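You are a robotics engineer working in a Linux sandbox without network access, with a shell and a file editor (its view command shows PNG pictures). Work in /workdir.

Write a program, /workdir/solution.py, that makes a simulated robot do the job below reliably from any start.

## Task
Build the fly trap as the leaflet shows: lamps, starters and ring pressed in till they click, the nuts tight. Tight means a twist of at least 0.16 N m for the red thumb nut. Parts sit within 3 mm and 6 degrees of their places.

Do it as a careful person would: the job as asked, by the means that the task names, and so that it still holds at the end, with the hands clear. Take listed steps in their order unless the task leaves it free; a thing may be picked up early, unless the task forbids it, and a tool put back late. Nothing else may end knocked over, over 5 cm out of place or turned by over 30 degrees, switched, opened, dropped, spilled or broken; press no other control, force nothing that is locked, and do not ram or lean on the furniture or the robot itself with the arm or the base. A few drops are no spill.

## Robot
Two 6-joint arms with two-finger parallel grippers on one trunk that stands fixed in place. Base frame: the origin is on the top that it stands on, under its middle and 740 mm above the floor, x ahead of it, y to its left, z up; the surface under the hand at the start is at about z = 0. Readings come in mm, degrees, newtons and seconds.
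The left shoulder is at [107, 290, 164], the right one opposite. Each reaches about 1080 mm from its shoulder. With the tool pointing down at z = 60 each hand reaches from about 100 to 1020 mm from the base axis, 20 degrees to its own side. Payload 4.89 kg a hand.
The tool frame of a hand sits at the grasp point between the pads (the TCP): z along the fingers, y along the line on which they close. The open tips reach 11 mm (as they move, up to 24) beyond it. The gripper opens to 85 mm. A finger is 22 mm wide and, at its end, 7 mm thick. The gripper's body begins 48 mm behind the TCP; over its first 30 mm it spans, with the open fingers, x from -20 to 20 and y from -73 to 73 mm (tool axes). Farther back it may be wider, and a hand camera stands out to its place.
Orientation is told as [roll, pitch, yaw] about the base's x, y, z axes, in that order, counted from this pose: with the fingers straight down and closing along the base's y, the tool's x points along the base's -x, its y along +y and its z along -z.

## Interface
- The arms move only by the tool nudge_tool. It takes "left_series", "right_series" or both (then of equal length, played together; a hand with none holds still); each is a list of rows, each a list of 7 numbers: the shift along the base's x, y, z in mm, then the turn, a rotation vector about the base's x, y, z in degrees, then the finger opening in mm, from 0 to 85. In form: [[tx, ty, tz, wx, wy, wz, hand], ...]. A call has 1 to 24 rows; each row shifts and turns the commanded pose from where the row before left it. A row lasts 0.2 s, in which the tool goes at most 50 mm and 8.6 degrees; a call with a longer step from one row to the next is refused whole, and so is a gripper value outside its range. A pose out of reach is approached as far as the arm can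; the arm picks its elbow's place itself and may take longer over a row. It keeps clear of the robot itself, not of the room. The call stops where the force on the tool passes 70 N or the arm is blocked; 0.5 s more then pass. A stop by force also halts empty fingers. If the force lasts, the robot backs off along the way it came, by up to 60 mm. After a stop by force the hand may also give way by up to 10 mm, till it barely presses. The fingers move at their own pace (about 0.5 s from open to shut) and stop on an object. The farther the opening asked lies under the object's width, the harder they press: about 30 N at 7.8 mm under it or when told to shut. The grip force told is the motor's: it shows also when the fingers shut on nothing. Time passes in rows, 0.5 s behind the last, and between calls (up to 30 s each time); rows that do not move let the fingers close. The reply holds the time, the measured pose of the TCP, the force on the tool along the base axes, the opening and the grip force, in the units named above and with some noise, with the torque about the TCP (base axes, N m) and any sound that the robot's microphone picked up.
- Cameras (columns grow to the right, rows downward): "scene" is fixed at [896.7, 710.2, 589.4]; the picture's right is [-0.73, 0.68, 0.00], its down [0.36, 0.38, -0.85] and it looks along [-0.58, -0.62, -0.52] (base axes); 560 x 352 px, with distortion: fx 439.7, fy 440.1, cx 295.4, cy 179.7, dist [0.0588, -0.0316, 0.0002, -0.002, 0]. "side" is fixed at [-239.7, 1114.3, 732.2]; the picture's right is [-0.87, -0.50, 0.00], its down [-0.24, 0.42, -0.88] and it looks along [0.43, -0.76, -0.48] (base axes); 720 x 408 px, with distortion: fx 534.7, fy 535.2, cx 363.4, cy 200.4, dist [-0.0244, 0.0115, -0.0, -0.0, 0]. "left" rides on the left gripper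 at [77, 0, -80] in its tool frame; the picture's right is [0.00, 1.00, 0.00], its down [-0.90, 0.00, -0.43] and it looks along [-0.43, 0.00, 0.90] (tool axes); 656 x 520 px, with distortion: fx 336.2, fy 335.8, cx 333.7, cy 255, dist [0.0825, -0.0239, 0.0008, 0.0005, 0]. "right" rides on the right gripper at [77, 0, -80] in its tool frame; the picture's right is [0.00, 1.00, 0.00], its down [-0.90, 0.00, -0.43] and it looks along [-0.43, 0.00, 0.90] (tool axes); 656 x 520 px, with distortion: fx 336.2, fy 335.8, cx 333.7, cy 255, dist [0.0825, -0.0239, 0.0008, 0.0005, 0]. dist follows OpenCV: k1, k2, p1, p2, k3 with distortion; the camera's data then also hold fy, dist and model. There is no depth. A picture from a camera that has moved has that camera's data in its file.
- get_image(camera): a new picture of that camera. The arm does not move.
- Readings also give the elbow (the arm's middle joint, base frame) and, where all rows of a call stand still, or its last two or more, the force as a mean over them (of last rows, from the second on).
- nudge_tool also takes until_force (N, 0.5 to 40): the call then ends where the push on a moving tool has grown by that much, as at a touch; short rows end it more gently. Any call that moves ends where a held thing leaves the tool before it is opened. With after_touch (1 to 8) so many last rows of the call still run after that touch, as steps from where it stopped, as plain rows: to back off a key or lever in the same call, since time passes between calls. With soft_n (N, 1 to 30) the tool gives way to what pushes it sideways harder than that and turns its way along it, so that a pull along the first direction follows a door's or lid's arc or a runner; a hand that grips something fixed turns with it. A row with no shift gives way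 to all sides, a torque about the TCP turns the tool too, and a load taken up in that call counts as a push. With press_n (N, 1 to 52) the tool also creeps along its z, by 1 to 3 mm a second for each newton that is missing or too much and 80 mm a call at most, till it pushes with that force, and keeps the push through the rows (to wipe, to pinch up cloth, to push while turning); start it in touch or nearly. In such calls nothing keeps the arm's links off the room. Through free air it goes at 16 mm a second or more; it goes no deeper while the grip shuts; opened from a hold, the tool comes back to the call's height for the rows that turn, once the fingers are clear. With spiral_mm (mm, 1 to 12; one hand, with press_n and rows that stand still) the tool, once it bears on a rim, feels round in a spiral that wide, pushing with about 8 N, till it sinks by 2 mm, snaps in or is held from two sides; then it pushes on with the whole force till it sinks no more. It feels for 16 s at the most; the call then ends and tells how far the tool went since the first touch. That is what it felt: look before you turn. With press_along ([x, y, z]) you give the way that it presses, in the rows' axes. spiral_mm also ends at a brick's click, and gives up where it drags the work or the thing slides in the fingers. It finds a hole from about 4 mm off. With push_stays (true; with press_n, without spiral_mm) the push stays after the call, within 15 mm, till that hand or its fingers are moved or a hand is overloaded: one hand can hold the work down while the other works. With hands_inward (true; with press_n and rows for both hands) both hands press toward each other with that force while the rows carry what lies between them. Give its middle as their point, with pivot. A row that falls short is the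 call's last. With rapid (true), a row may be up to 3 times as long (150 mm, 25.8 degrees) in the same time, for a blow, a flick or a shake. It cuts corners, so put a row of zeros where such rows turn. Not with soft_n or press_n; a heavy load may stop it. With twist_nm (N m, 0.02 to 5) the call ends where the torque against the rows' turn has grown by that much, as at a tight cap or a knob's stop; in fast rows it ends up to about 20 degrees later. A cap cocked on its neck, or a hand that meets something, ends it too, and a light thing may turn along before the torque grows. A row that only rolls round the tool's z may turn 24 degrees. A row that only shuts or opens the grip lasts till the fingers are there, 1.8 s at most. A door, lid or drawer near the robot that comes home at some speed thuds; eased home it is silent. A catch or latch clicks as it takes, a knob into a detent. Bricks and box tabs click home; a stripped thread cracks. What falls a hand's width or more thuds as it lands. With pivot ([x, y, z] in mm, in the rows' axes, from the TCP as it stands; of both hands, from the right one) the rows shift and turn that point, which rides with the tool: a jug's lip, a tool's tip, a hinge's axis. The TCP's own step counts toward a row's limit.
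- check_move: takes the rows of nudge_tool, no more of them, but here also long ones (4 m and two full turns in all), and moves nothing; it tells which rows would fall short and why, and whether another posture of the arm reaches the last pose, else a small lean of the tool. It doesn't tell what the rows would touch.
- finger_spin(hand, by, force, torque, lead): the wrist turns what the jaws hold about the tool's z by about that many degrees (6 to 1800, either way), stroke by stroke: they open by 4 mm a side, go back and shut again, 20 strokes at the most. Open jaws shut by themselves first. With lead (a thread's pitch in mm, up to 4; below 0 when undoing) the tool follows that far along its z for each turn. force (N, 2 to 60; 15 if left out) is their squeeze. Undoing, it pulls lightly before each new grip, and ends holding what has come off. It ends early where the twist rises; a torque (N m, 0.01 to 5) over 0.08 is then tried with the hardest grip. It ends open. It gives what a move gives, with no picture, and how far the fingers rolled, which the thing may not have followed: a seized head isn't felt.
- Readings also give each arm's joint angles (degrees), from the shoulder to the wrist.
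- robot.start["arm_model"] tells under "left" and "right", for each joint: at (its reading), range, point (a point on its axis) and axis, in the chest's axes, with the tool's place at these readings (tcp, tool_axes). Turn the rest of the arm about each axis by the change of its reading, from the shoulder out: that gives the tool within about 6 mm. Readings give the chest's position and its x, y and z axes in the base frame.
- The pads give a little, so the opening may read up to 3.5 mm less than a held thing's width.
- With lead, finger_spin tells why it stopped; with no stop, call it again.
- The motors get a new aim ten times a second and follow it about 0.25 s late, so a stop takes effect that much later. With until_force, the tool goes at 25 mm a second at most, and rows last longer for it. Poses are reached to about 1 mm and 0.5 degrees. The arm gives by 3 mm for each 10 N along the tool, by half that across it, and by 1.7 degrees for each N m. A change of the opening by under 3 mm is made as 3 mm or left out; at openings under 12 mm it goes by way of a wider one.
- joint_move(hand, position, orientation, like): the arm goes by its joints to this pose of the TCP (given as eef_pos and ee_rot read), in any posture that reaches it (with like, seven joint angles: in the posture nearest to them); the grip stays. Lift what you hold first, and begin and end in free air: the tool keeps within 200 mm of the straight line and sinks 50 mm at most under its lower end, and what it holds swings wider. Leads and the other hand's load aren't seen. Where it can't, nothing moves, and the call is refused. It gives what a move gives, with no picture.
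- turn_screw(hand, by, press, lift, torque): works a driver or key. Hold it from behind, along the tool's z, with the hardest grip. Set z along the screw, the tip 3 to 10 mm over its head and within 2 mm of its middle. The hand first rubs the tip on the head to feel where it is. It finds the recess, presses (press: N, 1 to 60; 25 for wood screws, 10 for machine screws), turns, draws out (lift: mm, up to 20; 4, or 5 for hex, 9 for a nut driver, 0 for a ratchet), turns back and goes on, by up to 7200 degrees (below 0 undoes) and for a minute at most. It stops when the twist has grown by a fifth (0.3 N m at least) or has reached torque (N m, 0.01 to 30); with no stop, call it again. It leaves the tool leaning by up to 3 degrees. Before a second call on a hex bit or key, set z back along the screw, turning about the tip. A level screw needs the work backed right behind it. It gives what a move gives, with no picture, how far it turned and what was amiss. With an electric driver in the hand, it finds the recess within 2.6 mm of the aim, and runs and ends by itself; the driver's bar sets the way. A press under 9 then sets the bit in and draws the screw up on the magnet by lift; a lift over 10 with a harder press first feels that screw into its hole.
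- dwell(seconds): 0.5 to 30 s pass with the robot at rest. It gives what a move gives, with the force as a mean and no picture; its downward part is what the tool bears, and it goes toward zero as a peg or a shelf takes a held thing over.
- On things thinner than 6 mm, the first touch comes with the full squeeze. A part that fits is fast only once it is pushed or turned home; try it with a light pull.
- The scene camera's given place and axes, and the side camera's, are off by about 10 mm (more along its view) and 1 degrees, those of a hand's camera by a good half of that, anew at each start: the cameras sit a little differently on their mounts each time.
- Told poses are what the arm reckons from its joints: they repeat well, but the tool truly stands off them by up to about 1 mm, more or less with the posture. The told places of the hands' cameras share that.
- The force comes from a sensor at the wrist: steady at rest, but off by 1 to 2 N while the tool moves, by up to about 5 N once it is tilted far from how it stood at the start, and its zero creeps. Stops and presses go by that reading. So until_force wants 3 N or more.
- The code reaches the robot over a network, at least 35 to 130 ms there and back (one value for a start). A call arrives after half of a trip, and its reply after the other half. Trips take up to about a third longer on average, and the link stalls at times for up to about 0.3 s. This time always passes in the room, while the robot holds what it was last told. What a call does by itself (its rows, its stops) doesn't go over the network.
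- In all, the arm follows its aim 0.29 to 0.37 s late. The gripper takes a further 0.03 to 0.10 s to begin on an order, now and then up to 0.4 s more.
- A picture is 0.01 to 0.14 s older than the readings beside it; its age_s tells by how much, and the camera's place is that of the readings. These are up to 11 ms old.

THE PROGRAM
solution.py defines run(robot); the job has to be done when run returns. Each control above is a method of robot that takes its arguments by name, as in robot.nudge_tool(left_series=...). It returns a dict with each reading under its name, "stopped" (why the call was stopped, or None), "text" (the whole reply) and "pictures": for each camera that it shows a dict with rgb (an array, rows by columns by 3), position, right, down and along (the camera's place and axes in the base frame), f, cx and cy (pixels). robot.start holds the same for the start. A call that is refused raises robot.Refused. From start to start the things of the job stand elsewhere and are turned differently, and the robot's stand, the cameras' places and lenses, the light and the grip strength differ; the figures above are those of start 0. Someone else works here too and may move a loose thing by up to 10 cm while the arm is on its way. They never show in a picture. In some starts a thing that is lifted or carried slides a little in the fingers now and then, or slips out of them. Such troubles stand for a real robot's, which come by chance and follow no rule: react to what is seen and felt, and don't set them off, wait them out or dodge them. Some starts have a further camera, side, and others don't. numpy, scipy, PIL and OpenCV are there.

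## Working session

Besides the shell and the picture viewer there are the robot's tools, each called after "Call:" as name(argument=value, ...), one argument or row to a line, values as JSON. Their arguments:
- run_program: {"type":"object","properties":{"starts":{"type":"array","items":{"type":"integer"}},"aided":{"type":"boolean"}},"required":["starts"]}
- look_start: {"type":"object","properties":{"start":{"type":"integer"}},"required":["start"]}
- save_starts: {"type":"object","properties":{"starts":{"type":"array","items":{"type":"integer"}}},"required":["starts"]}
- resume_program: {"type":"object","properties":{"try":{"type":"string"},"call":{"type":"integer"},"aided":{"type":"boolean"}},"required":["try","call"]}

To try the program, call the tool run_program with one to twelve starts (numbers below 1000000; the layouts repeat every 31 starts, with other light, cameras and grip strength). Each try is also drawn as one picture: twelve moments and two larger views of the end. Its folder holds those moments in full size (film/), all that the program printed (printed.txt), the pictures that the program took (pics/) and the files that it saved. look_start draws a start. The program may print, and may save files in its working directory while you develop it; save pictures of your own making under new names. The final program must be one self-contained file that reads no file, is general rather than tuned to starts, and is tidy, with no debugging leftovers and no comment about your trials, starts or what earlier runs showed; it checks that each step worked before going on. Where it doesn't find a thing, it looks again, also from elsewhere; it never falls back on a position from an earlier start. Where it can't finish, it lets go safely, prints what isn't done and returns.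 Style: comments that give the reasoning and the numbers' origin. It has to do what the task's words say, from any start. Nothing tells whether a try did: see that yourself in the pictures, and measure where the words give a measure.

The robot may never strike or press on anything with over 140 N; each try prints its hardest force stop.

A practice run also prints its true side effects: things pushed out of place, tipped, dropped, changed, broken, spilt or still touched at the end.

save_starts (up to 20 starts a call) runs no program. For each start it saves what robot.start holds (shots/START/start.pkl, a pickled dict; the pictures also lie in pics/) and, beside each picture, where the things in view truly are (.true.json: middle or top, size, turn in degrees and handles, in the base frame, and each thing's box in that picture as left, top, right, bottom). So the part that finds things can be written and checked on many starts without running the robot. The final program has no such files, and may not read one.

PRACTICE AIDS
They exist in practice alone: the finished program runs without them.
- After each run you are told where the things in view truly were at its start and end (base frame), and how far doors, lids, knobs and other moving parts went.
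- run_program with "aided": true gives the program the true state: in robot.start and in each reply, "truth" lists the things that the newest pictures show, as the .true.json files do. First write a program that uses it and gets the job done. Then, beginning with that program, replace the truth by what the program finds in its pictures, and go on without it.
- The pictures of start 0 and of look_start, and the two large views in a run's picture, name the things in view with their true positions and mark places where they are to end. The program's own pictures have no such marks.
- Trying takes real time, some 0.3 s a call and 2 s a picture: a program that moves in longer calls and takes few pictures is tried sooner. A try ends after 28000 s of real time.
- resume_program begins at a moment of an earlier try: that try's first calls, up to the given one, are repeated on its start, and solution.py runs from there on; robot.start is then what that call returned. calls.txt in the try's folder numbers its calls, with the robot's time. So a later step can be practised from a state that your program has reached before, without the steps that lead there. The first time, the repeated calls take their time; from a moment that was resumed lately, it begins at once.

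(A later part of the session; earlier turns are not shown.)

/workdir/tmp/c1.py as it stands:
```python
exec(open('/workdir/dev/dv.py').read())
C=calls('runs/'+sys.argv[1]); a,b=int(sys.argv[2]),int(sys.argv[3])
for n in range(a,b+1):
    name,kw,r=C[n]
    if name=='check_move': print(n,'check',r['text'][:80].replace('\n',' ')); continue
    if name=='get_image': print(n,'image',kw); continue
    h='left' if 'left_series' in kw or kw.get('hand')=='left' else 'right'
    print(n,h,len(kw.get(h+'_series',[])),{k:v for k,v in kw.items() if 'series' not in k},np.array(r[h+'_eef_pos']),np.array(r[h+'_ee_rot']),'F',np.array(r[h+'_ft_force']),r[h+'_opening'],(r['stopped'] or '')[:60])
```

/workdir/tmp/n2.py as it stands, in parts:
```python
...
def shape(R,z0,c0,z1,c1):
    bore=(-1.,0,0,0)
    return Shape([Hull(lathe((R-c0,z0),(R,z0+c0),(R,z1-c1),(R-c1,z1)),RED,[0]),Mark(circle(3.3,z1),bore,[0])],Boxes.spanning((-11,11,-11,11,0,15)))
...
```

```bash
cd /workdir && cat src/j_picking.py src/i_holds.py
```

```text
# ----------------------------------------------------------------------------
# Picking up, and passing from hand to hand
# ----------------------------------------------------------------------------
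STAND_OFF = 60.0    # mm back from a grasp, where the hand takes its last look


def empty_hand(opening):
    return finger_boxes(opening) + hand_boxes(opening)


def backed(tool, distance):
    return tool @ shift(z=-distance)


def foot_room(tool, opening):
    """How far the hand stays from the axes of the arms' feet. The robot refuses to go under some 88 to 100 mm."""
    axes = np.array([(60, y, z, 0) for y in (420, -420) for z in (0, 20, 40, 60)])
    return empty_hand(opening).at(tool).gap_to_balls(axes)


def lifted(tool, thing):
    """Straight up out of a rack. Off the table, a leaning hand also draws away from what it leans to avoid."""
    return frame(42 * Z if thing.support else 30 * Z - 18 * tool[:3, 2] * [1, 1, 0]) @ tool


def plan_pick(shop, thing, holds, suits):
    """Each (arm, hold) that is free to take the thing and `suits` what follows, the cheapest first."""
    options = []
    for arm in shop.arms:
        # The holds themselves keep the tips off the table, so it is lowered out of the reckoning here.
        space = shop.space(arm, [thing], other_gives_way=True, top=-5.0)
        for hold in holds:
            tool = hold.tool(thing)
            posture = Posture.reaching(arm.sign, tool)
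            gap = space.gap(posture, empty_hand(hold.opening), 6)
            if gap > 1.0 and foot_room(tool, hold.opening) > 88:
                stretch = abs(posture.joints[2] - 100) / 25 + max(0, abs(posture.joints[5]) - 110) / 20
                crowding = max(0, 100 - foot_room(tool, hold.opening)) / 1.5
                repeats = sum(user is arm and effort(used.pose, hold.pose) < 40 for user, used in thing.tried)
                cost = hold.cost + stretch + crowding + 1.5 * repeats + (6 - gap)
                options.append((cost, len(options), arm, hold, space))
    for _, _, arm, hold, space in sorted(options):
        tool, hand = hold.tool(thing), empty_hand(hold.opening)
        # The hand comes in along its fingers or, where that is barred, the way that it will leave.
        for hold.way_in in (-Z, unit(apply(inv(tool), lifted(tool, thing)[:3, 3]))):
            way = straight(tool, hold.tool(thing, STAND_OFF), 12) + straight(tool, lifted(tool, thing), 15)
            postures = [Posture.reaching(arm.sign, pose) for pose in way]
            if all(space.gap(posture, hand, 2) > 1.0 for posture in postures):
                if any(shop.parkings(arm, postures[::2], hand)) and suits(arm, hold):
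                    yield arm, hold
                break


def look_again(shop, thing, shot, least_share=0.5):
    """Corrects a resting thing's pose from a close shot; tells whether it is still about there.
    A panel seen edge on could be anywhere along its slot, so a part in a rack is first placed by the rack."""
    searches, rack = [(5, 6)], thing.support
    if rack:
        seen = Thing(rack.kind, rack.pose)
        fit = fit_resting(seen, [shot], shop.blinds([rack]).grown(-0.5), 5, 3)
        if fit.count >= 25 and fit.share < 0.4:
            return False
        shop.moved(rack, seen.pose @ inv(rack.pose) if fit.count >= 25 else STANDING)
        searches.insert(0, (2, 1, (1.5, 1.5, 0.4, 0.15, 0.15, 1.5)))
    for search in searches:
        seen = Thing(thing.kind, thing.pose)
        fit = fit_resting(seen, [shot], shop.blinds([thing]), *search)
        if fit.count >= 12 and fit.share > least_share:
            thing.pose = seen.pose
            return True
    return False


def lies_other_way_up(shop, thing, shot):
    """From afar a tray or a nut looks much the same either way round. A close shot shows the rim or the cone."""
    if thing.kind not in UPTURNED:
        return False
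    over = UPTURNED[thing.kind]
    ways = [Thing(thing.kind, thing.pose @ flip) for flip in (STANDING, over if is_upright(thing) else inv(over))]
    same, other = (fit_resting(way, [shot], shop.blinds([thing]), 5, 6) for way in ways)
    flipped = other.share > 0.7 and other.evidence > same.evidence + 3
    if flipped:
        thing.pose = thing.rested = ways[1].pose
    return flipped


def grasp(arm, thing, hold):
    """From the stand-off pose: goes in, shuts the fingers, and checks that they stopped on the part."""
    tool = hold.tool(thing)
    arm.glide(hold.tool(thing, 28))
    touched = arm.feel(tool, 6, 4)
    if effort(arm.tool, tool) > (3 if touched else 8):
        arm.glide(hold.tool(thing, STAND_OFF))
        raise Trouble(f"the fingers were stopped on their way to the {thing.kind}")
    arm.open_to(0)
    # The pads give, so the opening reads up to 3.5 mm under the width.
    if not max(0.4, hold.width - 4.5) < arm.opening < hold.width + 2:
        arm.open_to(hold.opening)
        arm.glide(hold.tool(thing, STAND_OFF))
        raise Trouble(f"the fingers did not close on the {thing.kind}")
    arm.held, arm.grip, arm.hold = thing, squared(inv(arm.tool) @ thing.pose, hold), hold


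def approach(shop, thing, holds, suits):
    """Brings a hand to the stand-off pose of a hold; returns that arm and hold."""
    for arm, hold in itertools.islice(plan_pick(shop, thing, holds, suits), 14):
        tool = hold.tool(thing)
        arm.asked = hold.opening
        try:
            shop.travel(arm, hold.tool(thing, STAND_OFF), then=[tool, lifted(tool, thing)])
            return arm, hold
        except NoWay:
            continue
    raise NoWay(f"no hand can get at the {thing.kind}")


def pick(shop, thing, holds_for, suits):
    """Takes the thing up and returns the arm that has it."""
    for _ in range(4):
        arm, hold = approach(shop, thing, holds_for(thing), suits)
        tool, axes, shot = hold.tool(thing), thing.pose[:3, :3], arm.look()
        if lies_other_way_up(shop, thing, shot):
            raise Trouble(f"the {thing.kind} lies the other way up")
        if not look_again(shop, thing, shot):
            raise Gone(thing, "is not where it was")
        if thing.kind in ("nut", "starter") and abs(axes[2, 2]) > 0.95:    # round, so the fit's turn means nothing
            thing.pose = frame(thing.pose[:3, 3], axes)
        if effort(tool, hold.tool(thing)) < 25:
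            thing.rested = thing.pose
            thing.tried.append((arm, hold))
            grasp(arm, thing, hold)
            arm.glide(lifted(arm.tool, thing), 6)
            return arm
    raise Trouble(f"the {thing.kind} does not stay put")


def plan_handover(shop, giver, thing, grip, width):
    """(giver's tool, taker's hold) for a meeting in mid-air with both hands leaning in like a V, or None."""
    taker, boxes = giver.other, shop.boxes([thing])
    giving = empty_hand(width + 14)
    best, best_gap = None, 2.5
    for hold in holds_from_above(thing.kind)[::2]:
        if thing.kind == "starter":    # round, so the taker's fingers can always cross the giver's
            hold.pose = turn(z=heading(inv(grip)[:3, 1]) + 90) @ hold.pose
        relative = grip @ hold.pose
        taking = empty_hand(hold.opening)
        apart = taking.at(relative).gap(giving, 12)
        if apart <= best_gap:
            continue
        # The V's frame: z halves the angle between the hands, y points from the right one to the left.
        up = -unit(Z + relative[:3, 2])
        side = giver.sign * unit(relative[:3, 2] - Z)
        vee = frame(apply(grip, hold.at), np.column_stack([np.cross(side, up), side, up]))
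        for (x, z), yaw, roll, pitch in itertools.product(((300, 270), (400, 300), (230, 250)), (0, 25, -25),
                                                          (0, 15, -15), (0, 25, -25)):
            tool = shift(x, 0, z) @ turn(z=yaw) @ turn(x=roll) @ turn(y=pitch) @ inv(vee)
            given = Posture.reaching(giver.sign, tool)
            way = straight(tool @ relative, backed(tool @ relative, STAND_OFF), 30)
            taken = Posture.reaching(taker.sign, way[0])
            if not (given and taken and Posture.reaching(giver.sign, backed(tool, STAND_OFF))):
                continue
            if (Space(boxes, taken).gap(given, giving) > 15
                    and Space(boxes, given, Boxes()).least_gap(taker.sign, way, taking) > 15
                    and giving.at(tool).gap_to_balls(taken.balls()) > 15):
                best, best_gap = (tool, hold), apart
                break
    return best


def squared(grip, hold):
    """The grip without what the pads don't allow: the part can only slide and turn along their faces."""
    meant = inv(hold.pose)
    pinch = apply(meant, hold.at)
    slide = (apply(grip, hold.at) - pinch) * [1, 0, 1]
    return frame(slide) @ moved_about(pinch, [0, 0, 0, *(rotation_between(meant, grip) * Y)]) @ meant


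def fit_held(arm, shots, blinds, reach, slip=(0, 0, 0)):
    """Fits the part in the fingers within `reach` mm and degrees, after a slip sideways, outward and round."""
    grip = squared(arm.grip, arm.hold)
    pinch = apply(grip, arm.hold.at)
    grip = moved_about(pinch, (0, 0, 0, 0, slip[2], 0)) @ shift(slip[0], 0, slip[1]) @ grip
    jobs = [(shot, arm.held.shape, lambda v, seen=inv(shot.eye) @ arm.tool: seen @ moved_about(pinch, v) @ grip,
             (shot.robot.grown(1.0) + blinds).at(inv(shot.eye))) for shot in shots]
    fit = Fit(jobs, (reach / 2, 0.2, reach / 2, 0.05, reach / 3, 0.15),
              {0: (reach, reach / 8), 2: (reach, reach / 8), 4: (reach, reach / 6)})
    fit.grip = moved_about(pinch, fit.values) @ grip
    return fit


SLIPS = (list(itertools.product([0], (0, 9, 18, 27), (0, -12, 12))) + list(itertools.product([0], (0, 9), (-24, 24)))
         + [(sideways, 0, 0) for sideways in (-20, -10, 10, 20)])


def measure_grip(shop, arm, shots):
    """Finds how the part sits in the fingers now. Long edges match even after a slide along them, so slips are
    tried too, and believed where they fit clearly better. One that spoils the plans made so far is a trouble."""
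    blinds = shop.blinds([arm.held])
    fit = fit_held(arm, shots, blinds, 4)
    if fit.share < 0.85:
        slipped = max((fit_held(arm, shots, blinds, 6.5, slip) for slip in SLIPS), key=lambda other: other.evidence)
        fit = slipped if slipped.evidence > fit.evidence + 15 + 0.04 * fit.count else fit
    if fit.share < 0.4:    # after a second go from another side, the touch has to tell
        if shop.setbacks % 2 == 0:
            raise Trouble(f"the {arm.held.kind} can't be made out in the hand")
        return
    slid = effort(arm.grip @ frame(arm.hold.at), fit.grip @ frame(arm.hold.at))
    arm.grip, arm.held.pose = fit.grip, arm.tool @ fit.grip
    if slid > 30:
        raise Trouble(f"the {arm.held.kind} has turned in the fingers")


def hand_over(shop, giver):
    """The other hand takes the part by its top end; returns that arm."""
    thing, taker = giver.held, giver.other
    plan = plan_handover(shop, giver, thing, giver.grip, giver.hold.width)
    if not plan:
        raise NoWay(f"the hands can't meet to pass the {thing.kind}")
    tool, hold = plan
    if taker.tool[2, 3] < 330:    # down there it would be shut in under the giver
        shop.park(taker)
    shop.travel(giver, tool)
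    taker.asked = hold.opening
    if not shop.go(taker, Posture.reaching(taker.sign, hold.tool(thing, STAND_OFF))):
        raise NoWay(f"no way to the {thing.kind} in the other hand")
    shots = [giver.look(), taker.look()]
    measure_grip(shop, giver, shots)
    # The two arms disagree by a millimetre or two, so the taker goes by its own eye.
    seen = Thing(thing.kind, thing.pose)
    fit = fit_resting(seen, shots[1:], Boxes(), 3, 0, (2, 2, 2, 1, 1, 1))
    grasp(taker, seen if fit.share > 0.3 else thing, hold)
    giver.held, taker.held = None, thing
    giver.open_to(giver.hold.opening)
    giver.glide(backed(giver.tool, STAND_OFF), 12)
    return taker
# ----------------------------------------------------------------------------
# Ways to hold the parts
# ----------------------------------------------------------------------------
class Hold:
    """The pads pinch `width` mm at the point `at` of a part, closing along `across` and coming from `coming`.
    The fingertips go `depth` mm past that point, which lies `aside` mm off the pads' middle line.
    `pose` is the tool's pose in the part's frame."""

    def __init__(self, at, coming, across, width, depth, aside, play, cost):
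        self.at, self.width, self.depth, self.cost = np.array(at, float), width, depth, cost
        self.for_fitting = False    # whether the part can be put in its place like this
        self.opening = min(85.0, max(13.0, width + 2 * play))    # under 12 mm the fingers swing wide first
        ahead, across = -unit(np.array(coming, float)), unit(np.array(across, float))
        axes = np.column_stack([np.cross(across, ahead), across, ahead])
        self.pose = frame(self.at, axes) @ shift(-aside, 0, depth - tip_reach(width))
        self.way_in = -Z            # where the hand comes from, in the tool frame

    def tool(self, thing, before=0.0):
        """The tool's pose on this thing, or so many mm before it gets there."""
        return thing.pose @ self.pose @ frame(before * self.way_in)


def holds_around(at, upward, across, width, depth, leans, cost=0.0, plays=(7.0, 3.0), room=math.inf):
    """Holds from `upward`, leaning about the closing line by each angle, with the camera on either side.
    Where the table lies `room` mm under the pinch, the tips stay 2 mm above it."""
    holds = []
    for lean, side, play in itertools.product(leans, (1, -1), plays):
        coming = apply(turn(*(lean * np.array(across, float))), upward)
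        # A leaning finger dips its corner, 8 mm off its middle, lower than its tip. If the tip then fell short of
        # going 4.5 mm past the pinch, it would squirt the part out; so the pinch moves toward that corner.
        sine, cosine = abs(math.sin(math.radians(lean))), math.cos(math.radians(lean))
        aside = np.clip((min(depth, 4.5) * cosine + 8 * sine - (room - 2)) / sine, 0, 7) if lean else 0.0
        reach = min(depth, (room - 2 - (8 - aside) * sine) / cosine)
        holds.append(Hold(at, coming, side * np.array(across), width, reach, -side * np.sign(lean) * aside, play,
                          cost + abs(lean) / 12 + (play < plays[0]) * 2.5))
    return holds


LEANS = (0, -12, 12, -25, 25, -38, 38, -50, 50)    # the steep ones reach in under the arms' own shoulders
NUT_PINCH = (0, 0, 9)


def holds_from_above(kind):
    """Holds on a part that stands as it will in the trap."""
    if kind == "tray":
        holds = holds_around((-54.5, 0, 11), Z, Y, 14, 8, (-10, 0, -22, -35), room=11)
    elif kind == "roof":
        holds = holds_around((0, 0, 15), Z, X, 44, 8, LEANS[:5], room=11)
    elif kind == "card":
        holds = holds_around((0, 0, 89), Z, X, 3, 16, LEANS[:3], plays=(6.0,))
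    elif kind.endswith("grille"):
        holds = holds_around((0, 0, 99), Z, X, 4, 25, LEANS[:3], plays=(6.0,))
    elif kind == "post":
        holds = [hold for across in (X, Y) for hold in holds_around((0, 0, 97), Z, across, 20, 15, LEANS[:3])]
    elif kind == "lamp":
        holds = holds_around((0, 0, 78), Z, X, 12, 18, (0,))
    elif kind == "ring":
        holds = holds_around((0, 0, 34), Z, X, 6.6, 13, (0,))
    elif kind == "starter":
        holds = holds_around((0, 0, 27), Z, X, 21, 10, (0,))
    elif kind == "block":
        holds = [hold for across in (X, Y) for hold in holds_around((0, 0, 12), Z, across, 39, 8, LEANS, room=12)]
    else:
        holds = [hold for angle in range(0, 180, 30)
                 for hold in holds_around(NUT_PINCH, Z, apply(turn(z=angle), X), 23.5, 4, LEANS, room=9)]
    for hold in holds:
        hold.for_fitting = True
    return holds


# Where the first hand takes a part that lies on its side, leaving its top end free: (height on the axis, width).
LOW_PINCHES = {"lamp": [(18.5, 36), (43, 26.8)], "starter": [(3, 21)], "ring": [(-1, 10), (-3.5, 10), (-6, 10)],
               "post": [(40, 20)], "nut": [(7.5, 23.5)]}
# Further places, good enough to carry it to a better spot.
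OTHER_PINCHES = {"lamp": [(60, 26.8), (18.5, 36), (85, 26.8)], "starter": [(18, 21), (32, 21)], "ring": [(33, 34.4)],
                 "post": [(70, 20)], "nut": [(7.5, 23.5)]}


def is_upright(thing):
    return thing.pose[2, 2] > 0.95


def is_upturned(pose):
    return pose[2, 2] < -0.95


def holds_on_upturned(kind):
    if kind == "tray":
        return holds_around((-54.5, 0, 10), -Z, Y, 14, 7, (0, 12, 25, 38, 50), room=9.5)
    at, width, room = ((0, 0, 8), 23.5, 7) if kind == "nut" else ((0, 0, 14), 21, 22)
    return [hold for angle in range(0, 180, 30)
            for hold in holds_around(at, -Z, apply(turn(z=angle), X), width, 4, LEANS, room=room)]


def holds_from_the_side(thing, pinches, leans, cost=0):
    """Holds on a part that lies on its side, from whichever side is up."""
    upward = thing.pose[2, :3] * [1, 1, 0]
    if thing.kind in ("lamp", "ring"):
        upward = X * np.sign(upward[0])
    across = unit(np.cross(Z, upward))
    holds = [hold for rank, (height, width) in enumerate(pinches)
             for hold in holds_around((0, 0, height), thing.pose[2, :3], across, width, 9, leans, cost + rank,
                                      room=apply(thing.pose, (0, 0, height))[2])]
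    # The pads must not land on a wider piece beside the pinch: the lamp's housing or the ring's collar.
    return [hold for hold in holds if thing.kind not in ("lamp", "ring")
            or finger_boxes(hold.width + 1).grown([2, 0, 0]).at(hold.pose).gap(thing.shape.boxes) > 0]


def holds_for_passing(thing, cost=0):
    return holds_from_the_side(thing, LOW_PINCHES.get(thing.kind, []), LEANS[:7], cost)


def drawn_back(holds, upward):
    """The moderately leaning holds, 6 mm farther back along the table, for a part that lies close to an arm's foot."""
    shorter = []
    for hold in map(copy.copy, holds):
        back = upward * (hold.pose[:3, 2] @ upward) - hold.pose[:3, 2]
        if 0.3 < norm(back) < 0.7:
            hold.pose, hold.cost, hold.for_fitting = frame(6 * unit(back)) @ hold.pose, hold.cost + 1.5, False
            shorter.append(hold)
    return shorter


def holds_for_carrying(thing):
    upward = thing.pose[2, :3]
    if is_upturned(thing.pose):
        return holds_on_upturned(thing.kind)
    if is_upright(thing):
        holds = holds_from_above(thing.kind)
    else:
        holds = holds_from_the_side(thing, OTHER_PINCHES.get(thing.kind, []), LEANS) + holds_for_passing(thing, cost=1)
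        if thing.kind == "starter":    # by its two ends
            holds += holds_around((0, 0, 18), upward, Z, 36, 9, LEANS, cost=1, room=10.5)
    if thing.kind == "tray":    # by one of its walls, which are 3 to 7 mm thick
        for x, y, across in ((38.5, 0, X), (0, 43.5, Y), (0, -43.5, Y)):
            holds += holds_around((x, y, 12), Z, across, 5.5, 8, LEANS[:7], cost=1, plays=(6.0,), room=9)
    return holds + drawn_back(holds, upward) if thing.kind in ("nut", "starter") else holds


def turned_alike(kind):
    """The turns about its own axis that leave a part the same."""
    step = {"tray": 360, "post": 90, "nut": 30, "starter": 30}.get(kind, 180)
    return [turn(z=angle) for angle in range(0, 360, step)]
```

```bash
cd /workdir && ls runs/046_start106/f0095* runs/046_start78/f1000* runs/046_start78/c1000* runs/046_start78/c10[01]* ; python - <<'E'
import cv2,numpy as np,glob
a=cv2.imread(glob.glob('runs/046_start106/f0095*')[0]); 
b=cv2.imread('runs/046_start106/c0095_right.png'); b=cv2.resize(b,(a.shape[1],a.shape[0]))
cv2.imwrite('tmp/v1.jpg',cv2.resize(np.hstack([a,b]),None,fx=0.75,fy=0.75))
E
cat src/g_finding.py src/m_clearing.py
```

```text
runs/046_start106/f0095_fit_resting_95.jpg
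runs/046_start78/c1000_left.png
runs/046_start78/c1000_left.png
runs/046_start78/c1015_left.png
runs/046_start78/c1019_left.png
# ----------------------------------------------------------------------------
# Finding things: colour on a map of the table gives a guess, the edges give the pose
# ----------------------------------------------------------------------------
# Hue range (degrees) and saturation range of each material, once the table has been balanced to grey.
COLOURS = {"red": (-12, 10, 0.35, 1), "orange": (13, 26, 0.55, 1), "wood": (26, 38, 0.3, 0.8),
           "green": (120, 165, 0.25, 1), "blue": (218, 250, 0.14, 1), "cream": (5, 55, 0.06, 0.2)}
STANDING = np.eye(4)
# How a dropped part lies on its head. The tray then rests on its far rim and on its taller handle.
UPTURNED = {"tray": shift(z=18.4) @ turn(y=1.9) @ turn(x=180), "nut": shift(z=15) @ turn(x=180)}


def lying(tilt, at, height):
    """A part on its side, tipped by `tilt`, with the point `at` mm up its axis this high over the origin."""
    return shift(z=height) @ turn(y=tilt) @ shift(z=-at)


# Each way in which a thing may rest on the table, with the colour that it is known by and the pieces that have it.
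# A dropped post may land on its foot, on its side, or with one end on a board.
LOOKS = [
    ("base", STANDING, "cream", [17]), ("roof", STANDING, "cream", [0]), ("easel", STANDING, "cream", [0]),
    *[(kind, STANDING, "wood", [0]) for kind in ("panel rack", "post rack", "panel board", "post board", "block")],
    ("tray", STANDING, "orange", [0, 1]), ("tray", UPTURNED["tray"], "orange", [0, 1]),
    ("nut", STANDING, "red", [0]), ("nut", lying(90, 7.5, 11.6), "red", [0]),
    ("starter", lying(90, 18, 10.5), "green", [0]), ("starter", STANDING, "green", [0]),
    ("lamp", lying(93, 64, 7.6), "blue", [2, 3]), ("ring", lying(101.5, 33, 5.8), "dark", [0, 1, 2]),
    ("post", STANDING, "bore", [1]), ("post", lying(90, 56, 10), "metal", [4]),
    ("post", lying(79, 56, 20), "metal", [4]),
]


def covered(shot, boxes):
    """Mask of the picture's pixels that these boxes cover."""
    mask = np.zeros((shot.height, shot.width), np.uint8)
    lattice = np.array(list(itertools.product(np.linspace(-1, 1, 4), repeat=3)))
    seen = boxes.at(inv(shot.eye))
    for middle, half, axes in zip(seen.middles, seen.halves, seen.axes):
        points = (lattice * half) @ axes.T + middle
        points = points[points[:, 2] > 8]
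        if len(points) > 2:
            cv2.fillConvexPoly(mask, cv2.convexHull(np.rint(shot.pixels(points)).astype(np.int32)), 1)
    return mask > 0


def colour_votes(shot, colour):
    """For each pixel: 1 where it has this colour, -1 on the bare table, 0 on anything else."""
    hue, saturation, value = cv2.split(cv2.cvtColor(cv2.GaussianBlur(shot.rgb, (0, 0), 0.7), cv2.COLOR_RGB2HSV))
    if colour == "dark":
        has = (value < 0.55) & (saturation < 0.3)
    elif colour == "bore":    # a small black spot in a light face
        has = cv2.morphologyEx(value, cv2.MORPH_BLACKHAT, np.ones((15, 15))) > 0.55
    elif colour == "metal":    # grey like the table, but lighter than all around it; a groove is bridged
        around = cv2.medianBlur(np.clip(100 * value, 1, 255).astype(np.uint8), 51) / 100
        ridges = ((value > 1.1 * around) & (saturation < 0.2)).astype(np.uint8)
        has = cv2.morphologyEx(ridges, cv2.MORPH_CLOSE, np.ones((9, 9))) > 0
    else:
        first, last, least, most = COLOURS[colour]
        has = ((hue - first) % 360 < last - first) & (saturation > least) & (saturation <= most)
        has &= value > (0.85 if colour == "cream" else 0.2)
    return np.where(has, 1, np.where((saturation < 0.1) & (value > 0.6), -1, 0)).astype(np.float32)


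def vote_map(shots, colour, blinds, xs, ys, level):
    """The shots' votes on a grid at this height. Steep views weigh most, as tall things smear in flat ones."""
    grid = np.stack([*np.meshgrid(xs, ys, indexing="ij"), np.full((len(xs), len(ys)), level)], -1)
    votes, weights = np.zeros((2, len(xs), len(ys)), np.float32)
    for shot in shots:
        seen = apply(inv(shot.eye), grid)
        pixels = shot.pixels(seen).astype(np.float32)
        free = (~covered(shot, shot.robot + blinds)).astype(np.float32)
        layers = cv2.remap(np.dstack([colour_votes(shot, colour) * free, free]), pixels, None, cv2.INTER_LINEAR)
        weight = (seen[..., 2] > 20) * ((shot.eye[2, 3] - level) / norm(seen, axis=-1)) ** 6
        votes += layers[..., 0] * weight
        weights += layers[..., 1] * weight
    return votes / np.maximum(weights, 1e-4)


def stencil(pieces, pose, cell, radius):
    """The pieces seen from above: their inside sums to 1, and a rim around them to -0.5."""
    size = math.ceil(radius / cell) + 4
    inside = np.zeros((2 * size + 1, 2 * size + 1), np.uint8)
    for piece in pieces:
        spots = np.rint((apply(pose, piece.points)[:, 1::-1] / cell + size) * 16).astype(np.int32)
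        if isinstance(piece, Tube):
            cv2.polylines(inside, [spots], True, 1, max(1, round(1.6 * piece.radius / cell)), shift=4)
        else:
            cv2.fillConvexPoly(inside, cv2.convexHull(spots), 1, shift=4)
    rim = cv2.dilate(inside, np.ones((7, 7), np.uint8)) - inside
    return (inside / inside.sum() - 0.5 * rim / rim.sum()).astype(np.float32)


def guesses(kind, shots, blinds, area):
    """Poses at which the colour's outline fits the kind, best first, with the grid's cell and angle step."""
    found = []
    for _, rest, colour, which in (look for look in LOOKS if look[0] == kind):
        pieces = [SHAPES[kind].pieces[k] for k in which]
        points = apply(rest, np.vstack([piece.points for piece in pieces]))
        radius = norm(points[:, :2], axis=1).max() + 4
        cell = float(np.clip(radius / 24, 1.5, 5))
        step = 360 / (4 * math.ceil(min(radius / cell, 30) / 2.5))
        xs, ys = np.arange(area[0], area[1], cell), np.arange(area[2], area[3], cell)
        votes = vote_map(shots, colour, blinds, xs, ys, 0.25 * points[:, 2].min() + 0.75 * points[:, 2].max())
        angles = np.arange(0, 90 if rest is STANDING and kind in ("post", "nut", "starter") else 360, step)
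        stencils = [stencil(pieces, turn(z=angle) @ rest, cell, radius) for angle in angles]
        size = len(stencils[0]) // 2
        # Only the patches that have some of the colour are worth matching.
        patches = cv2.dilate((cv2.blur(np.maximum(votes, 0), (4, 4)) > 0.4).astype(np.uint8), np.ones((size, size)))
        padded = np.pad(votes, size)
        for j0, i0, wide, high, _ in cv2.connectedComponentsWithStats(patches)[2][1:]:
            patch = padded[i0:i0 + high + 2 * size, j0:j0 + wide + 2 * size]
            scores = np.array([cv2.matchTemplate(patch, s, cv2.TM_CCORR) for s in stencils])
            peaks = scores == maximum_filter(scores, (int(70 / step) | 1, size | 1, size | 1), mode="wrap")
            found += [(scores[k, i, j], shift(xs[i0 + i], ys[j0 + j]) @ turn(z=angles[k]) @ rest, cell, step)
                      for k, i, j in np.argwhere(peaks & (scores > 0.55))]
    return sorted(found, key=lambda guess: -guess[0])


def moved_about(pivot, values):
    return frame(pivot) @ displaced(values) @ frame(-pivot)


def fit_resting(thing, shots, blinds, reach=0.0, angle=0.0, sigma=None):
    """Fits a thing that lies or stands where it is thought to, within `reach` mm and `angle` degrees, as the first
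    shot sees it. The others may differ by 1 mm, as the two arms do. It moves the thing there and returns the fit."""
    def job(k, shot):
        def place(values):
            slack = values[3 + 3 * k:6 + 3 * k] if k else np.zeros(3)
            return seen @ moved_about(middle + slack, values) @ frame(slack) @ pose

        seen = inv(shot.eye)
        return shot, thing.shape, place, (shot.robot + blinds).at(seen)

    pose, middle = thing.pose, thing.middle()
    sweep = {k: (span, span / steps) for k, span, steps in ((0, reach, 8), (1, reach, 8), (5, angle, 5)) if span}
    sigma = sigma or (10 + reach, 10 + reach, 0.4, 0.15, 0.15, 10 + angle)
    fit = Fit([job(k, shot) for k, shot in enumerate(shots)], [*sigma] + [0.8] * (3 * len(shots) - 3), sweep)
    thing.pose = moved_about(middle, fit.values) @ pose
    return fit


def best_views(thing, shots, blinds, count):
    """The shots that show most of the thing, and largest."""
    def worth(shot):
        points = thing.boxes().grown(-2).corners()
        points = points[points[:, 2] >= np.median(points[:, 2])]
        free = shot.inside(shot.project(points), 3) & ~(shot.robot + blinds).hide(shot.eye[:3, 3], points).any(0)
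        return free.mean() ** 2 / norm(shot.eye[:3, 3] - thing.middle())

    worths = [worth(shot) for shot in shots]
    return [shots[k] for k in np.argsort(worths)[::-1][:count] if worths[k] > 0.3 * max(worths)]


def find(kind, count, shots, known, area, sigma=None, least_share=0.55):
    """Up to `count` things of this kind in the area that aren't among the known ones. A thing that has been moved
    between the shots shows in the last one only, so that is also tried alone, where it has to fit well."""
    blinds = sum((thing.boxes() for thing in known), Boxes())
    tried = []
    for score, pose, cell, step in guesses(kind, shots, blinds, area)[:6 + 8 * count]:
        thing = Thing(kind, pose)
        views = best_views(thing, shots, blinds, 4 if kind in RACKS else 2)
        if views:
            fit = fit_resting(thing, views, blinds, 3 * cell, step, sigma)
            if fit.count >= 15 and fit.share > least_share:
                # From afar either way up may fit, and parts seldom lie on their heads.
                tried.append((fit.share + 0.3 * score - is_upturned(pose), thing))
    found = []
    for _, thing in sorted(tried, key=lambda entry: -entry[0]):
        if len(found) < count and thing.boxes().gap(sum((other.boxes() for other in found), blinds)) > -4:
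            found.append(thing)
    if len(found) < count and len(shots) > 1:
        found += find(kind, count - len(found), shots[-1:], known + found, area, sigma, 0.8)
    return found
# ----------------------------------------------------------------------------
# Making room, and finding what has strayed
# ----------------------------------------------------------------------------
# What the tray and the fingers on its handle sweep in front of the base.
LANE = Boxes.spanning((-166, -70, -50, 50, 0, 30), (-205, -166, -32, 32, 0, 30))
# The room that the finished trap takes.
TRAP = Boxes.spanning((-72, 72, -112, 112, 0, 180))
# Around the arms' feet and the mast's, where few holds are in reach.
FEET = Boxes.spanning((-100, 190, 290, 550, 0, 50), (-100, 190, -550, -290, 0, 50), (-100, 110, -110, 110, 0, 50))
SMALL_PARTS = ("lamp", "starter", "nut", "ring")


def loose(shop, kind=None):
    """The things that aren't built in, or those of one kind."""
    return [thing for thing in shop.things if shop.base not in (thing, thing.support) and kind in (None, thing.kind)]


def spots_near(shop, thing, pose, room, reserved, yaws=(0,), cell=20):
    """Poses on the table around this one, nearest first, where the thing has so much room on all sides."""
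    taken = sum((other.boxes() for other in shop.standing([thing])), MAST + reserved)
    columns = np.vstack([arm.posture.balls(0, 1) for arm in shop.arms])
    middle = apply(pose @ inv(thing.pose), thing.middle())
    steps, border = cell * np.arange(-15, 16), 60 + room
    for dx, dy in sorted(itertools.product(steps, steps), key=lambda step: math.hypot(*step)):
        if 60 < middle[0] + dx < TABLE_FAR - border and 80 < middle[1] + dy - shop.wall < TABLE_WIDTH - border:
            for yaw in yaws:
                spot = moved_about(middle, (dx, dy, 0, 0, 0, yaw)) @ pose
                boxes = thing.shape.boxes.at(spot)
                if boxes.gap(taken, room + 1) >= room and boxes.gap_to_balls(columns) >= room:
                    yield spot


def ways_down(shop, arm, thing, spots, grip, opening):
    """(spot, tool poses over it, on it and away) for each of these spots that the hand has room at."""
    space, hand = shop.space(arm, [thing], other_gives_way=True, top=-5.0), empty_hand(opening)
    for spot in spots:
        tool = spot @ inv(grip)
        way = [shift(z=42 if thing.support else 30) @ tool, tool, backed(tool, STAND_OFF)]
        if all(space.gap(Posture.reaching(arm.sign, pose), hand, 4) > 2 for pose in way):
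            yield spot, way


def pick_to_carry(shop, thing, spots):
    return pick(shop, thing, holds_for_carrying,
                lambda arm, hold: any(ways_down(shop, arm, thing, spots, inv(hold.pose), hold.opening)))


def set_down(shop, arm, spots):
    """Sets the held thing down on the first of these spots that the hand can get to."""
    thing = arm.held
    for spot, way in ways_down(shop, arm, thing, spots, arm.grip, arm.hold.opening):
        try:
            shop.travel(arm, way[0], then=way[1:])
        except NoWay:
            continue
        arm.glide(shift(z=18) @ way[1], 8)
        arm.feel(shift(z=-3) @ way[1], 4, 1.5)
        let_go(arm)
        thing.pose, thing.rested, thing.support = spot, spot, thing.support if spot is thing.rested else None
        return
    raise NoWay(f"there is no spot to set the {thing.kind} down")


def tipped_spots(shop, thing, hold):
    """Spots for an upturned part, turned about the closing line so that the hand comes to lean the other way.
    A quarter turn lays a round part on its side; 120 degrees take the tray over its far edge and past its balance."""
    leaning = np.cross(Z, (thing.rested @ hold.pose)[:3, 2])
    if norm(leaning) < 0.3:
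        return []
    angle = 120 if thing.kind == "tray" else 90
    pose = moved_about(thing.rested[:3, 3], (0, 0, 0, *(angle * unit(leaning)))) @ thing.rested
    pose = shift(z=-thing.shape.boxes.at(pose).corners()[:, 2].min()) @ pose
    return itertools.islice(spots_near(shop, thing, pose, 50, FEET, (0, 60, -60, 120, -120, 180), 45), 0, 300, 5)


def lay_aside(shop, arm):
    """Sets down what the hand holds, as it rested before or else just as it hangs. Tells whether it will stay so."""
    thing, lane = arm.held, LANE.at(shop.base.pose)
    try:
        set_down(shop, arm, [thing.rested] if thing.support else spots_near(shop, thing, thing.rested, 20, lane))
        return True
    except NoWay:
        hanging = shift(z=-thing.boxes().corners()[:, 2].min()) @ thing.pose
        set_down(shop, arm, itertools.islice(spots_near(shop, thing, hanging, 50, lane + FEET), 0, 400, 10))
        return False


def within_grasp(shop, thing, move=np.zeros(3)):
    """Whether a hand could get hold of the thing after this shift."""
    start, thing.pose = thing.pose, frame(move) @ thing.pose
    possible = any(plan_pick(shop, thing, holds_for_carrying(thing), lambda arm, hold: True))
    thing.pose = start
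    return possible


def ways_out(shop, thing, reserved):
    """Straight shifts along the table that bring a thing into the open, best first."""
    others = sum((other.boxes() for other in shop.standing([thing])), MAST)
    others += Boxes.spanning((-900, 1500, -1200, shop.wall, 0, 1500))
    columns, middle = np.vstack([arm.posture.balls(0, 1) for arm in shop.arms]), thing.middle()

    def room(move):
        boxes = thing.boxes().at(frame(move))
        return min(boxes.gap(others, 60), boxes.gap_to_balls(columns) / 2)

    moves = [turn(z=angle)[:3, 0] * length for angle in range(0, 360, 15) for length in (40, 80, 120)]
    moves = [move for move in moves if TABLE_NEAR + 90 < middle[0] + move[0] < TABLE_FAR - 60
             and middle[1] + move[1] < shop.wall + TABLE_WIDTH - 80
             and min(room(part * move) for part in (0.25, 0.5, 0.75, 1)) > min(room(0 * move), 3) - 0.5]
    moves.sort(key=lambda move: norm(move) / 8 - min(room(move), 2 * thing.boxes().at(frame(move)).gap(reserved)))
    return [move for move in moves if within_grasp(shop, thing, move)] or moves


def behind(thing, along):
    """Tool poses with the shut fingers, which are 14 mm thick, low on the table and 4 mm behind the thing."""
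    middle = thing.middle() * [1, 1, 0] + 7 * Z
    spot = middle + along * (((thing.boxes().corners() - middle) @ along).min() - 18)
    return [hold.pose for hold in holds_around(spot, Z, along, 0, 9, LEANS, plays=[0], room=7)]


def on_top(thing, along):
    """Tool poses with the shut fingertips on the thing."""
    spot = np.r_[thing.middle()[:2], thing.boxes().corners()[:, 2].max()]
    return [hold.pose for lean, angle in itertools.product(LEANS[:5], (0, 90, 45, -45))
            for hold in holds_around(spot, Z, apply(turn(z=angle), along), 0, 0, [lean], plays=[0])]


def slide_out(shop, thing, reserved):
    """Slides a thing that leaves the fingers no room into the open. They push it from behind, or where they don't
    fit there, press on it and draw it along."""
    def doubt(contacts, move):
        # Drawn crosswise, the fingertips just ride over a round part. What was tried before comes last.
        crosswise = contacts is on_top and not is_upright(thing) and abs(unit(move) @ thing.pose[:3, 2]) < 0.8
        return crosswise + 2 * sum(used is contacts and along @ unit(move) > 0.8 for used, along in thing.slid)

    spaces = {arm: shop.space(arm, [thing], other_gives_way=True, top=-5.0) for arm in shop.arms}
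    arms = sorted(shop.arms, key=lambda arm: -arm.sign * thing.middle()[1])
    options = itertools.product((behind, on_top), ways_out(shop, thing, reserved), arms)
    for contacts, move, arm in sorted(options, key=lambda option: doubt(*option[:2])):
        for start in contacts(thing, unit(move)):
            end = frame(move + 8 * unit(move)) @ start
            way = [start, frame(move / 2) @ start, end, backed(end, STAND_OFF), backed(start, STAND_OFF)]
            if all(foot_room(pose, 0) > 92 and spaces[arm].gap(Posture.reaching(arm.sign, pose), empty_hand(0), 4) > 2
                   for pose in way):
                arm.asked = 0.0
                try:
                    shop.travel(arm, way[-1], then=way[:-1])
                except NoWay:
                    break
                thing.slid.append((contacts, unit(move)))
                arm.glide(backed(start, 20))
                if contacts is on_top:
                    arm.feel(shift(z=-8) @ start, 4, 1.5)
                    arm.follow([[arm.aim, frame(move) @ arm.aim]], 4, press_n=5, press_along=[0, 0, -1])
                elif not arm.feel(start, 6, 4):
                    arm.feel(end, 8, 4)
                shop.moved(thing, frame((arm.tool - start)[:3, 3] * [1, 1, 0]))
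                arm.glide(frame(-5 * unit(move)) @ backed(arm.tool, STAND_OFF), 10)
                return
    raise NoWay(f"the {thing.kind} can't be got out from where it lies")


def hemmed_in_by(shop, thing):
    """A small part that can be taken, and that alone keeps the fingers off this one; or None."""
    for other in loose(shop):
        if other is not thing and other.kind in SMALL_PARTS and other.boxes().gap(thing.boxes()) < 30:
            shop.things.remove(other)
            freed = within_grasp(shop, thing)
            shop.things.append(other)
            if freed and within_grasp(shop, other) and not within_grasp(shop, thing):
                return other
    return None


def move_aside(shop, thing, reserved, will_do=lambda: True):
    """Brings a thing to a free spot outside what is reserved, such that `will_do` holds with it lying there."""
    def does(spot):
        thing.pose = spot
        return will_do()

    start, yaws = thing.pose, (0,) if thing.kind == "block" else (0, 60, -60, 120, -120, 180)
    roomy = list(itertools.islice(spots_near(shop, thing, start, 35, reserved + FEET, yaws, 45), 1, 600, 5))
    spots = list(itertools.islice(filter(does, roomy), 18)) or roomy
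    thing.pose = start
    try:
        arm = pick_to_carry(shop, thing, spots)
    except NoWay:
        neighbour = hemmed_in_by(shop, thing)
        if neighbour:
            move_aside(shop, neighbour, reserved + thing.boxes().grown(50))
        else:
            slide_out(shop, thing, reserved)
            find_again(shop, thing)
        return
    set_down(shop, arm, itertools.chain(spots, roomy, spots_near(shop, thing, start, 20, reserved)))


def relocate(shop, thing, shots, area):
    """Finds a thing anew in these shots, and moves its load along; tells whether it turned up somewhere else."""
    known = [other for other in shop.things if thing not in (other, other.support)]
    for found in find(thing.kind, 1, shots, known, area):
        alike = [found.pose] + [found.pose @ turn(z=180)] * thing.kind.endswith("board")
        pose = min(alike, key=lambda pose: effort(pose, thing.pose))
        if effort(pose, thing.pose) > 4:
            shop.moved(thing, pose @ inv(thing.pose))
            thing.support = None
            return True
    return False


def find_again(shop, thing):
    """Looks for a thing that has moved: first around where it was last known, then all over the table.
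    It may have dropped back to where it was picked up, or have gone along with its rack."""
    x, y = thing.middle()[:2]
    nearby = (close_look(shop, [(x, y, 60)], [azimuth, azimuth + 45, azimuth - 45], (10, 25), (380, 460),
                         [thing, thing.support, *shop.load_of(thing.support or thing)])
              for azimuth in np.roll((0, 90, -90), shop.setbacks - 1))
    shots, thing.pose = [], thing.rested
    for shot in filter(None, itertools.chain(nearby, (view(shop, arm, eye) for arm, eye in lookouts(shop)))):
        shots.append(shot)
        area = (x - 200, x + 200, y - 200, y + 200) if len(shots) < 3 else shop.table()
        if (any(relocate(shop, sought, shots, area) for sought in (thing.support, thing) if sought)
                or look_again(shop, thing, shot, 0.7)):
            return
    raise Lost(f"the {thing.kind} is nowhere to be seen")ls: cannot access 'runs/046_start78/f1000*': No such file or directory
[ WARN:0@0.011] global loadsave.cpp:275 findDecoder imread_('runs/046_start106/c0095_right.png'): can't open/read file: check file path/integrity
Traceback (most recent call last):
  File "<stdin>", line 3, in <module>
cv2.error: OpenCV(4.12.0) /io/opencv/modules/imgproc/src/resize.cpp:4208: error: (-215:Assertion failed) !ssize.empty() in function 'resize'
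```

View /workdir/tmp/v1.jpg

```text
The path /workdir/tmp/v1.jpg does not exist. Please provide a valid path.
```

View /workdir/runs/046_start78/film.png

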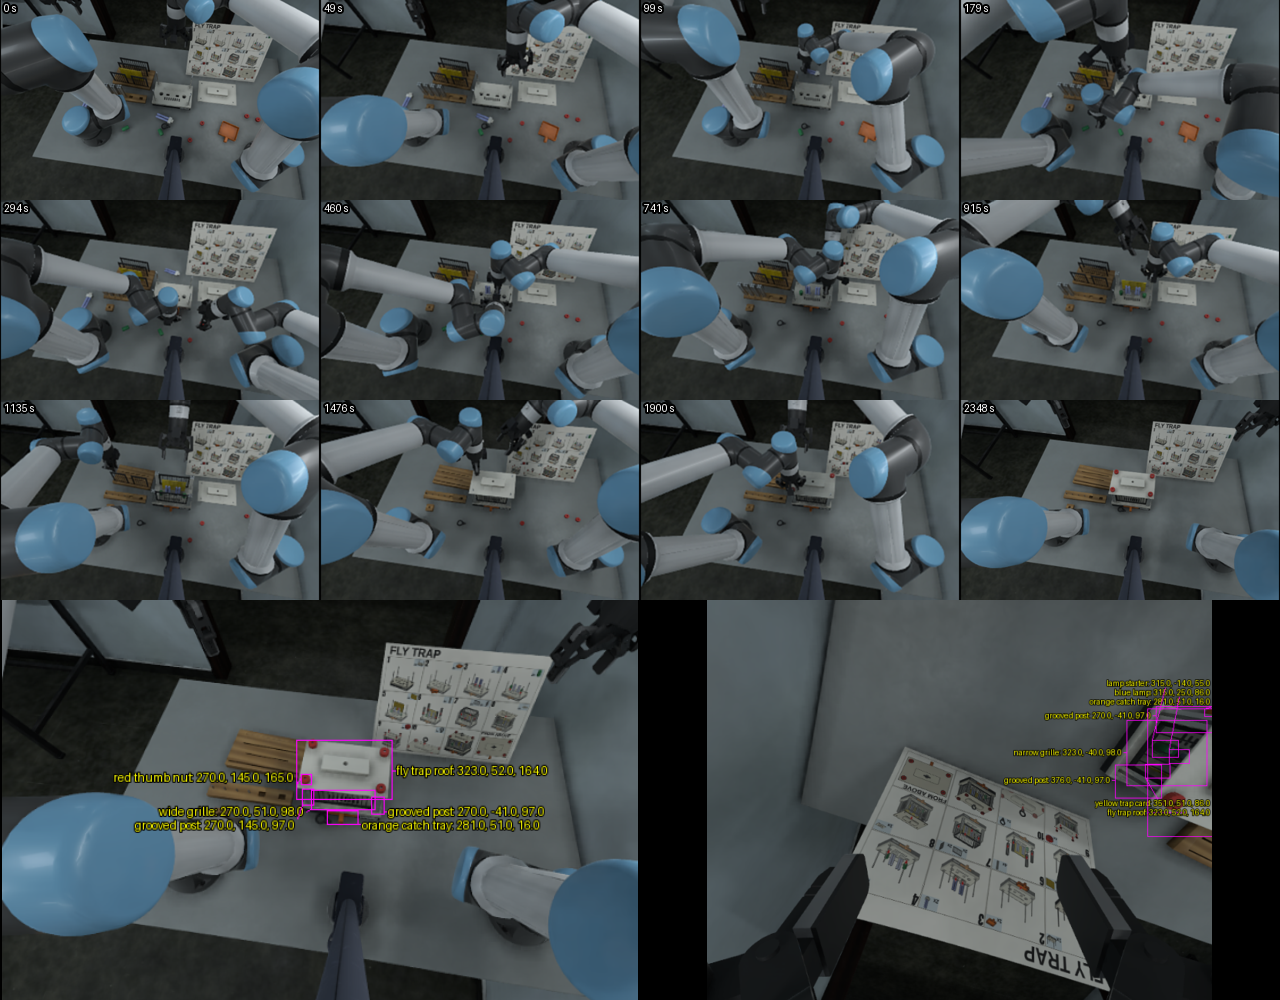

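```bash
cd /workdir && python - <<'E'
import cv2,numpy as np,glob
def rd(p):
    im=cv2.imread(glob.glob(p)[0]); return cv2.resize(im,(656,520))
r1=[rd('runs/046_start106/c0095_*'),rd('runs/046_start106/f0095*')]
r2=[rd('runs/046_start78/c1000_*'),rd('runs/046_start78/c1015_*')]
r3=[rd('runs/046_start78/c1019_*'),rd('runs/046_start78/c1023_*')]
cv2.imwrite('tmp/v1.jpg',np.vstack([np.hstack(r) for r in (r1,r2,r3)]))
E
python dev/tmp/c1.py 046_start78 1000 1013 | cut -c1-260
```

```text
python3.13: can't open file '/workdir/dev/tmp/c1.py': [Errno 2] No such file or directory
```

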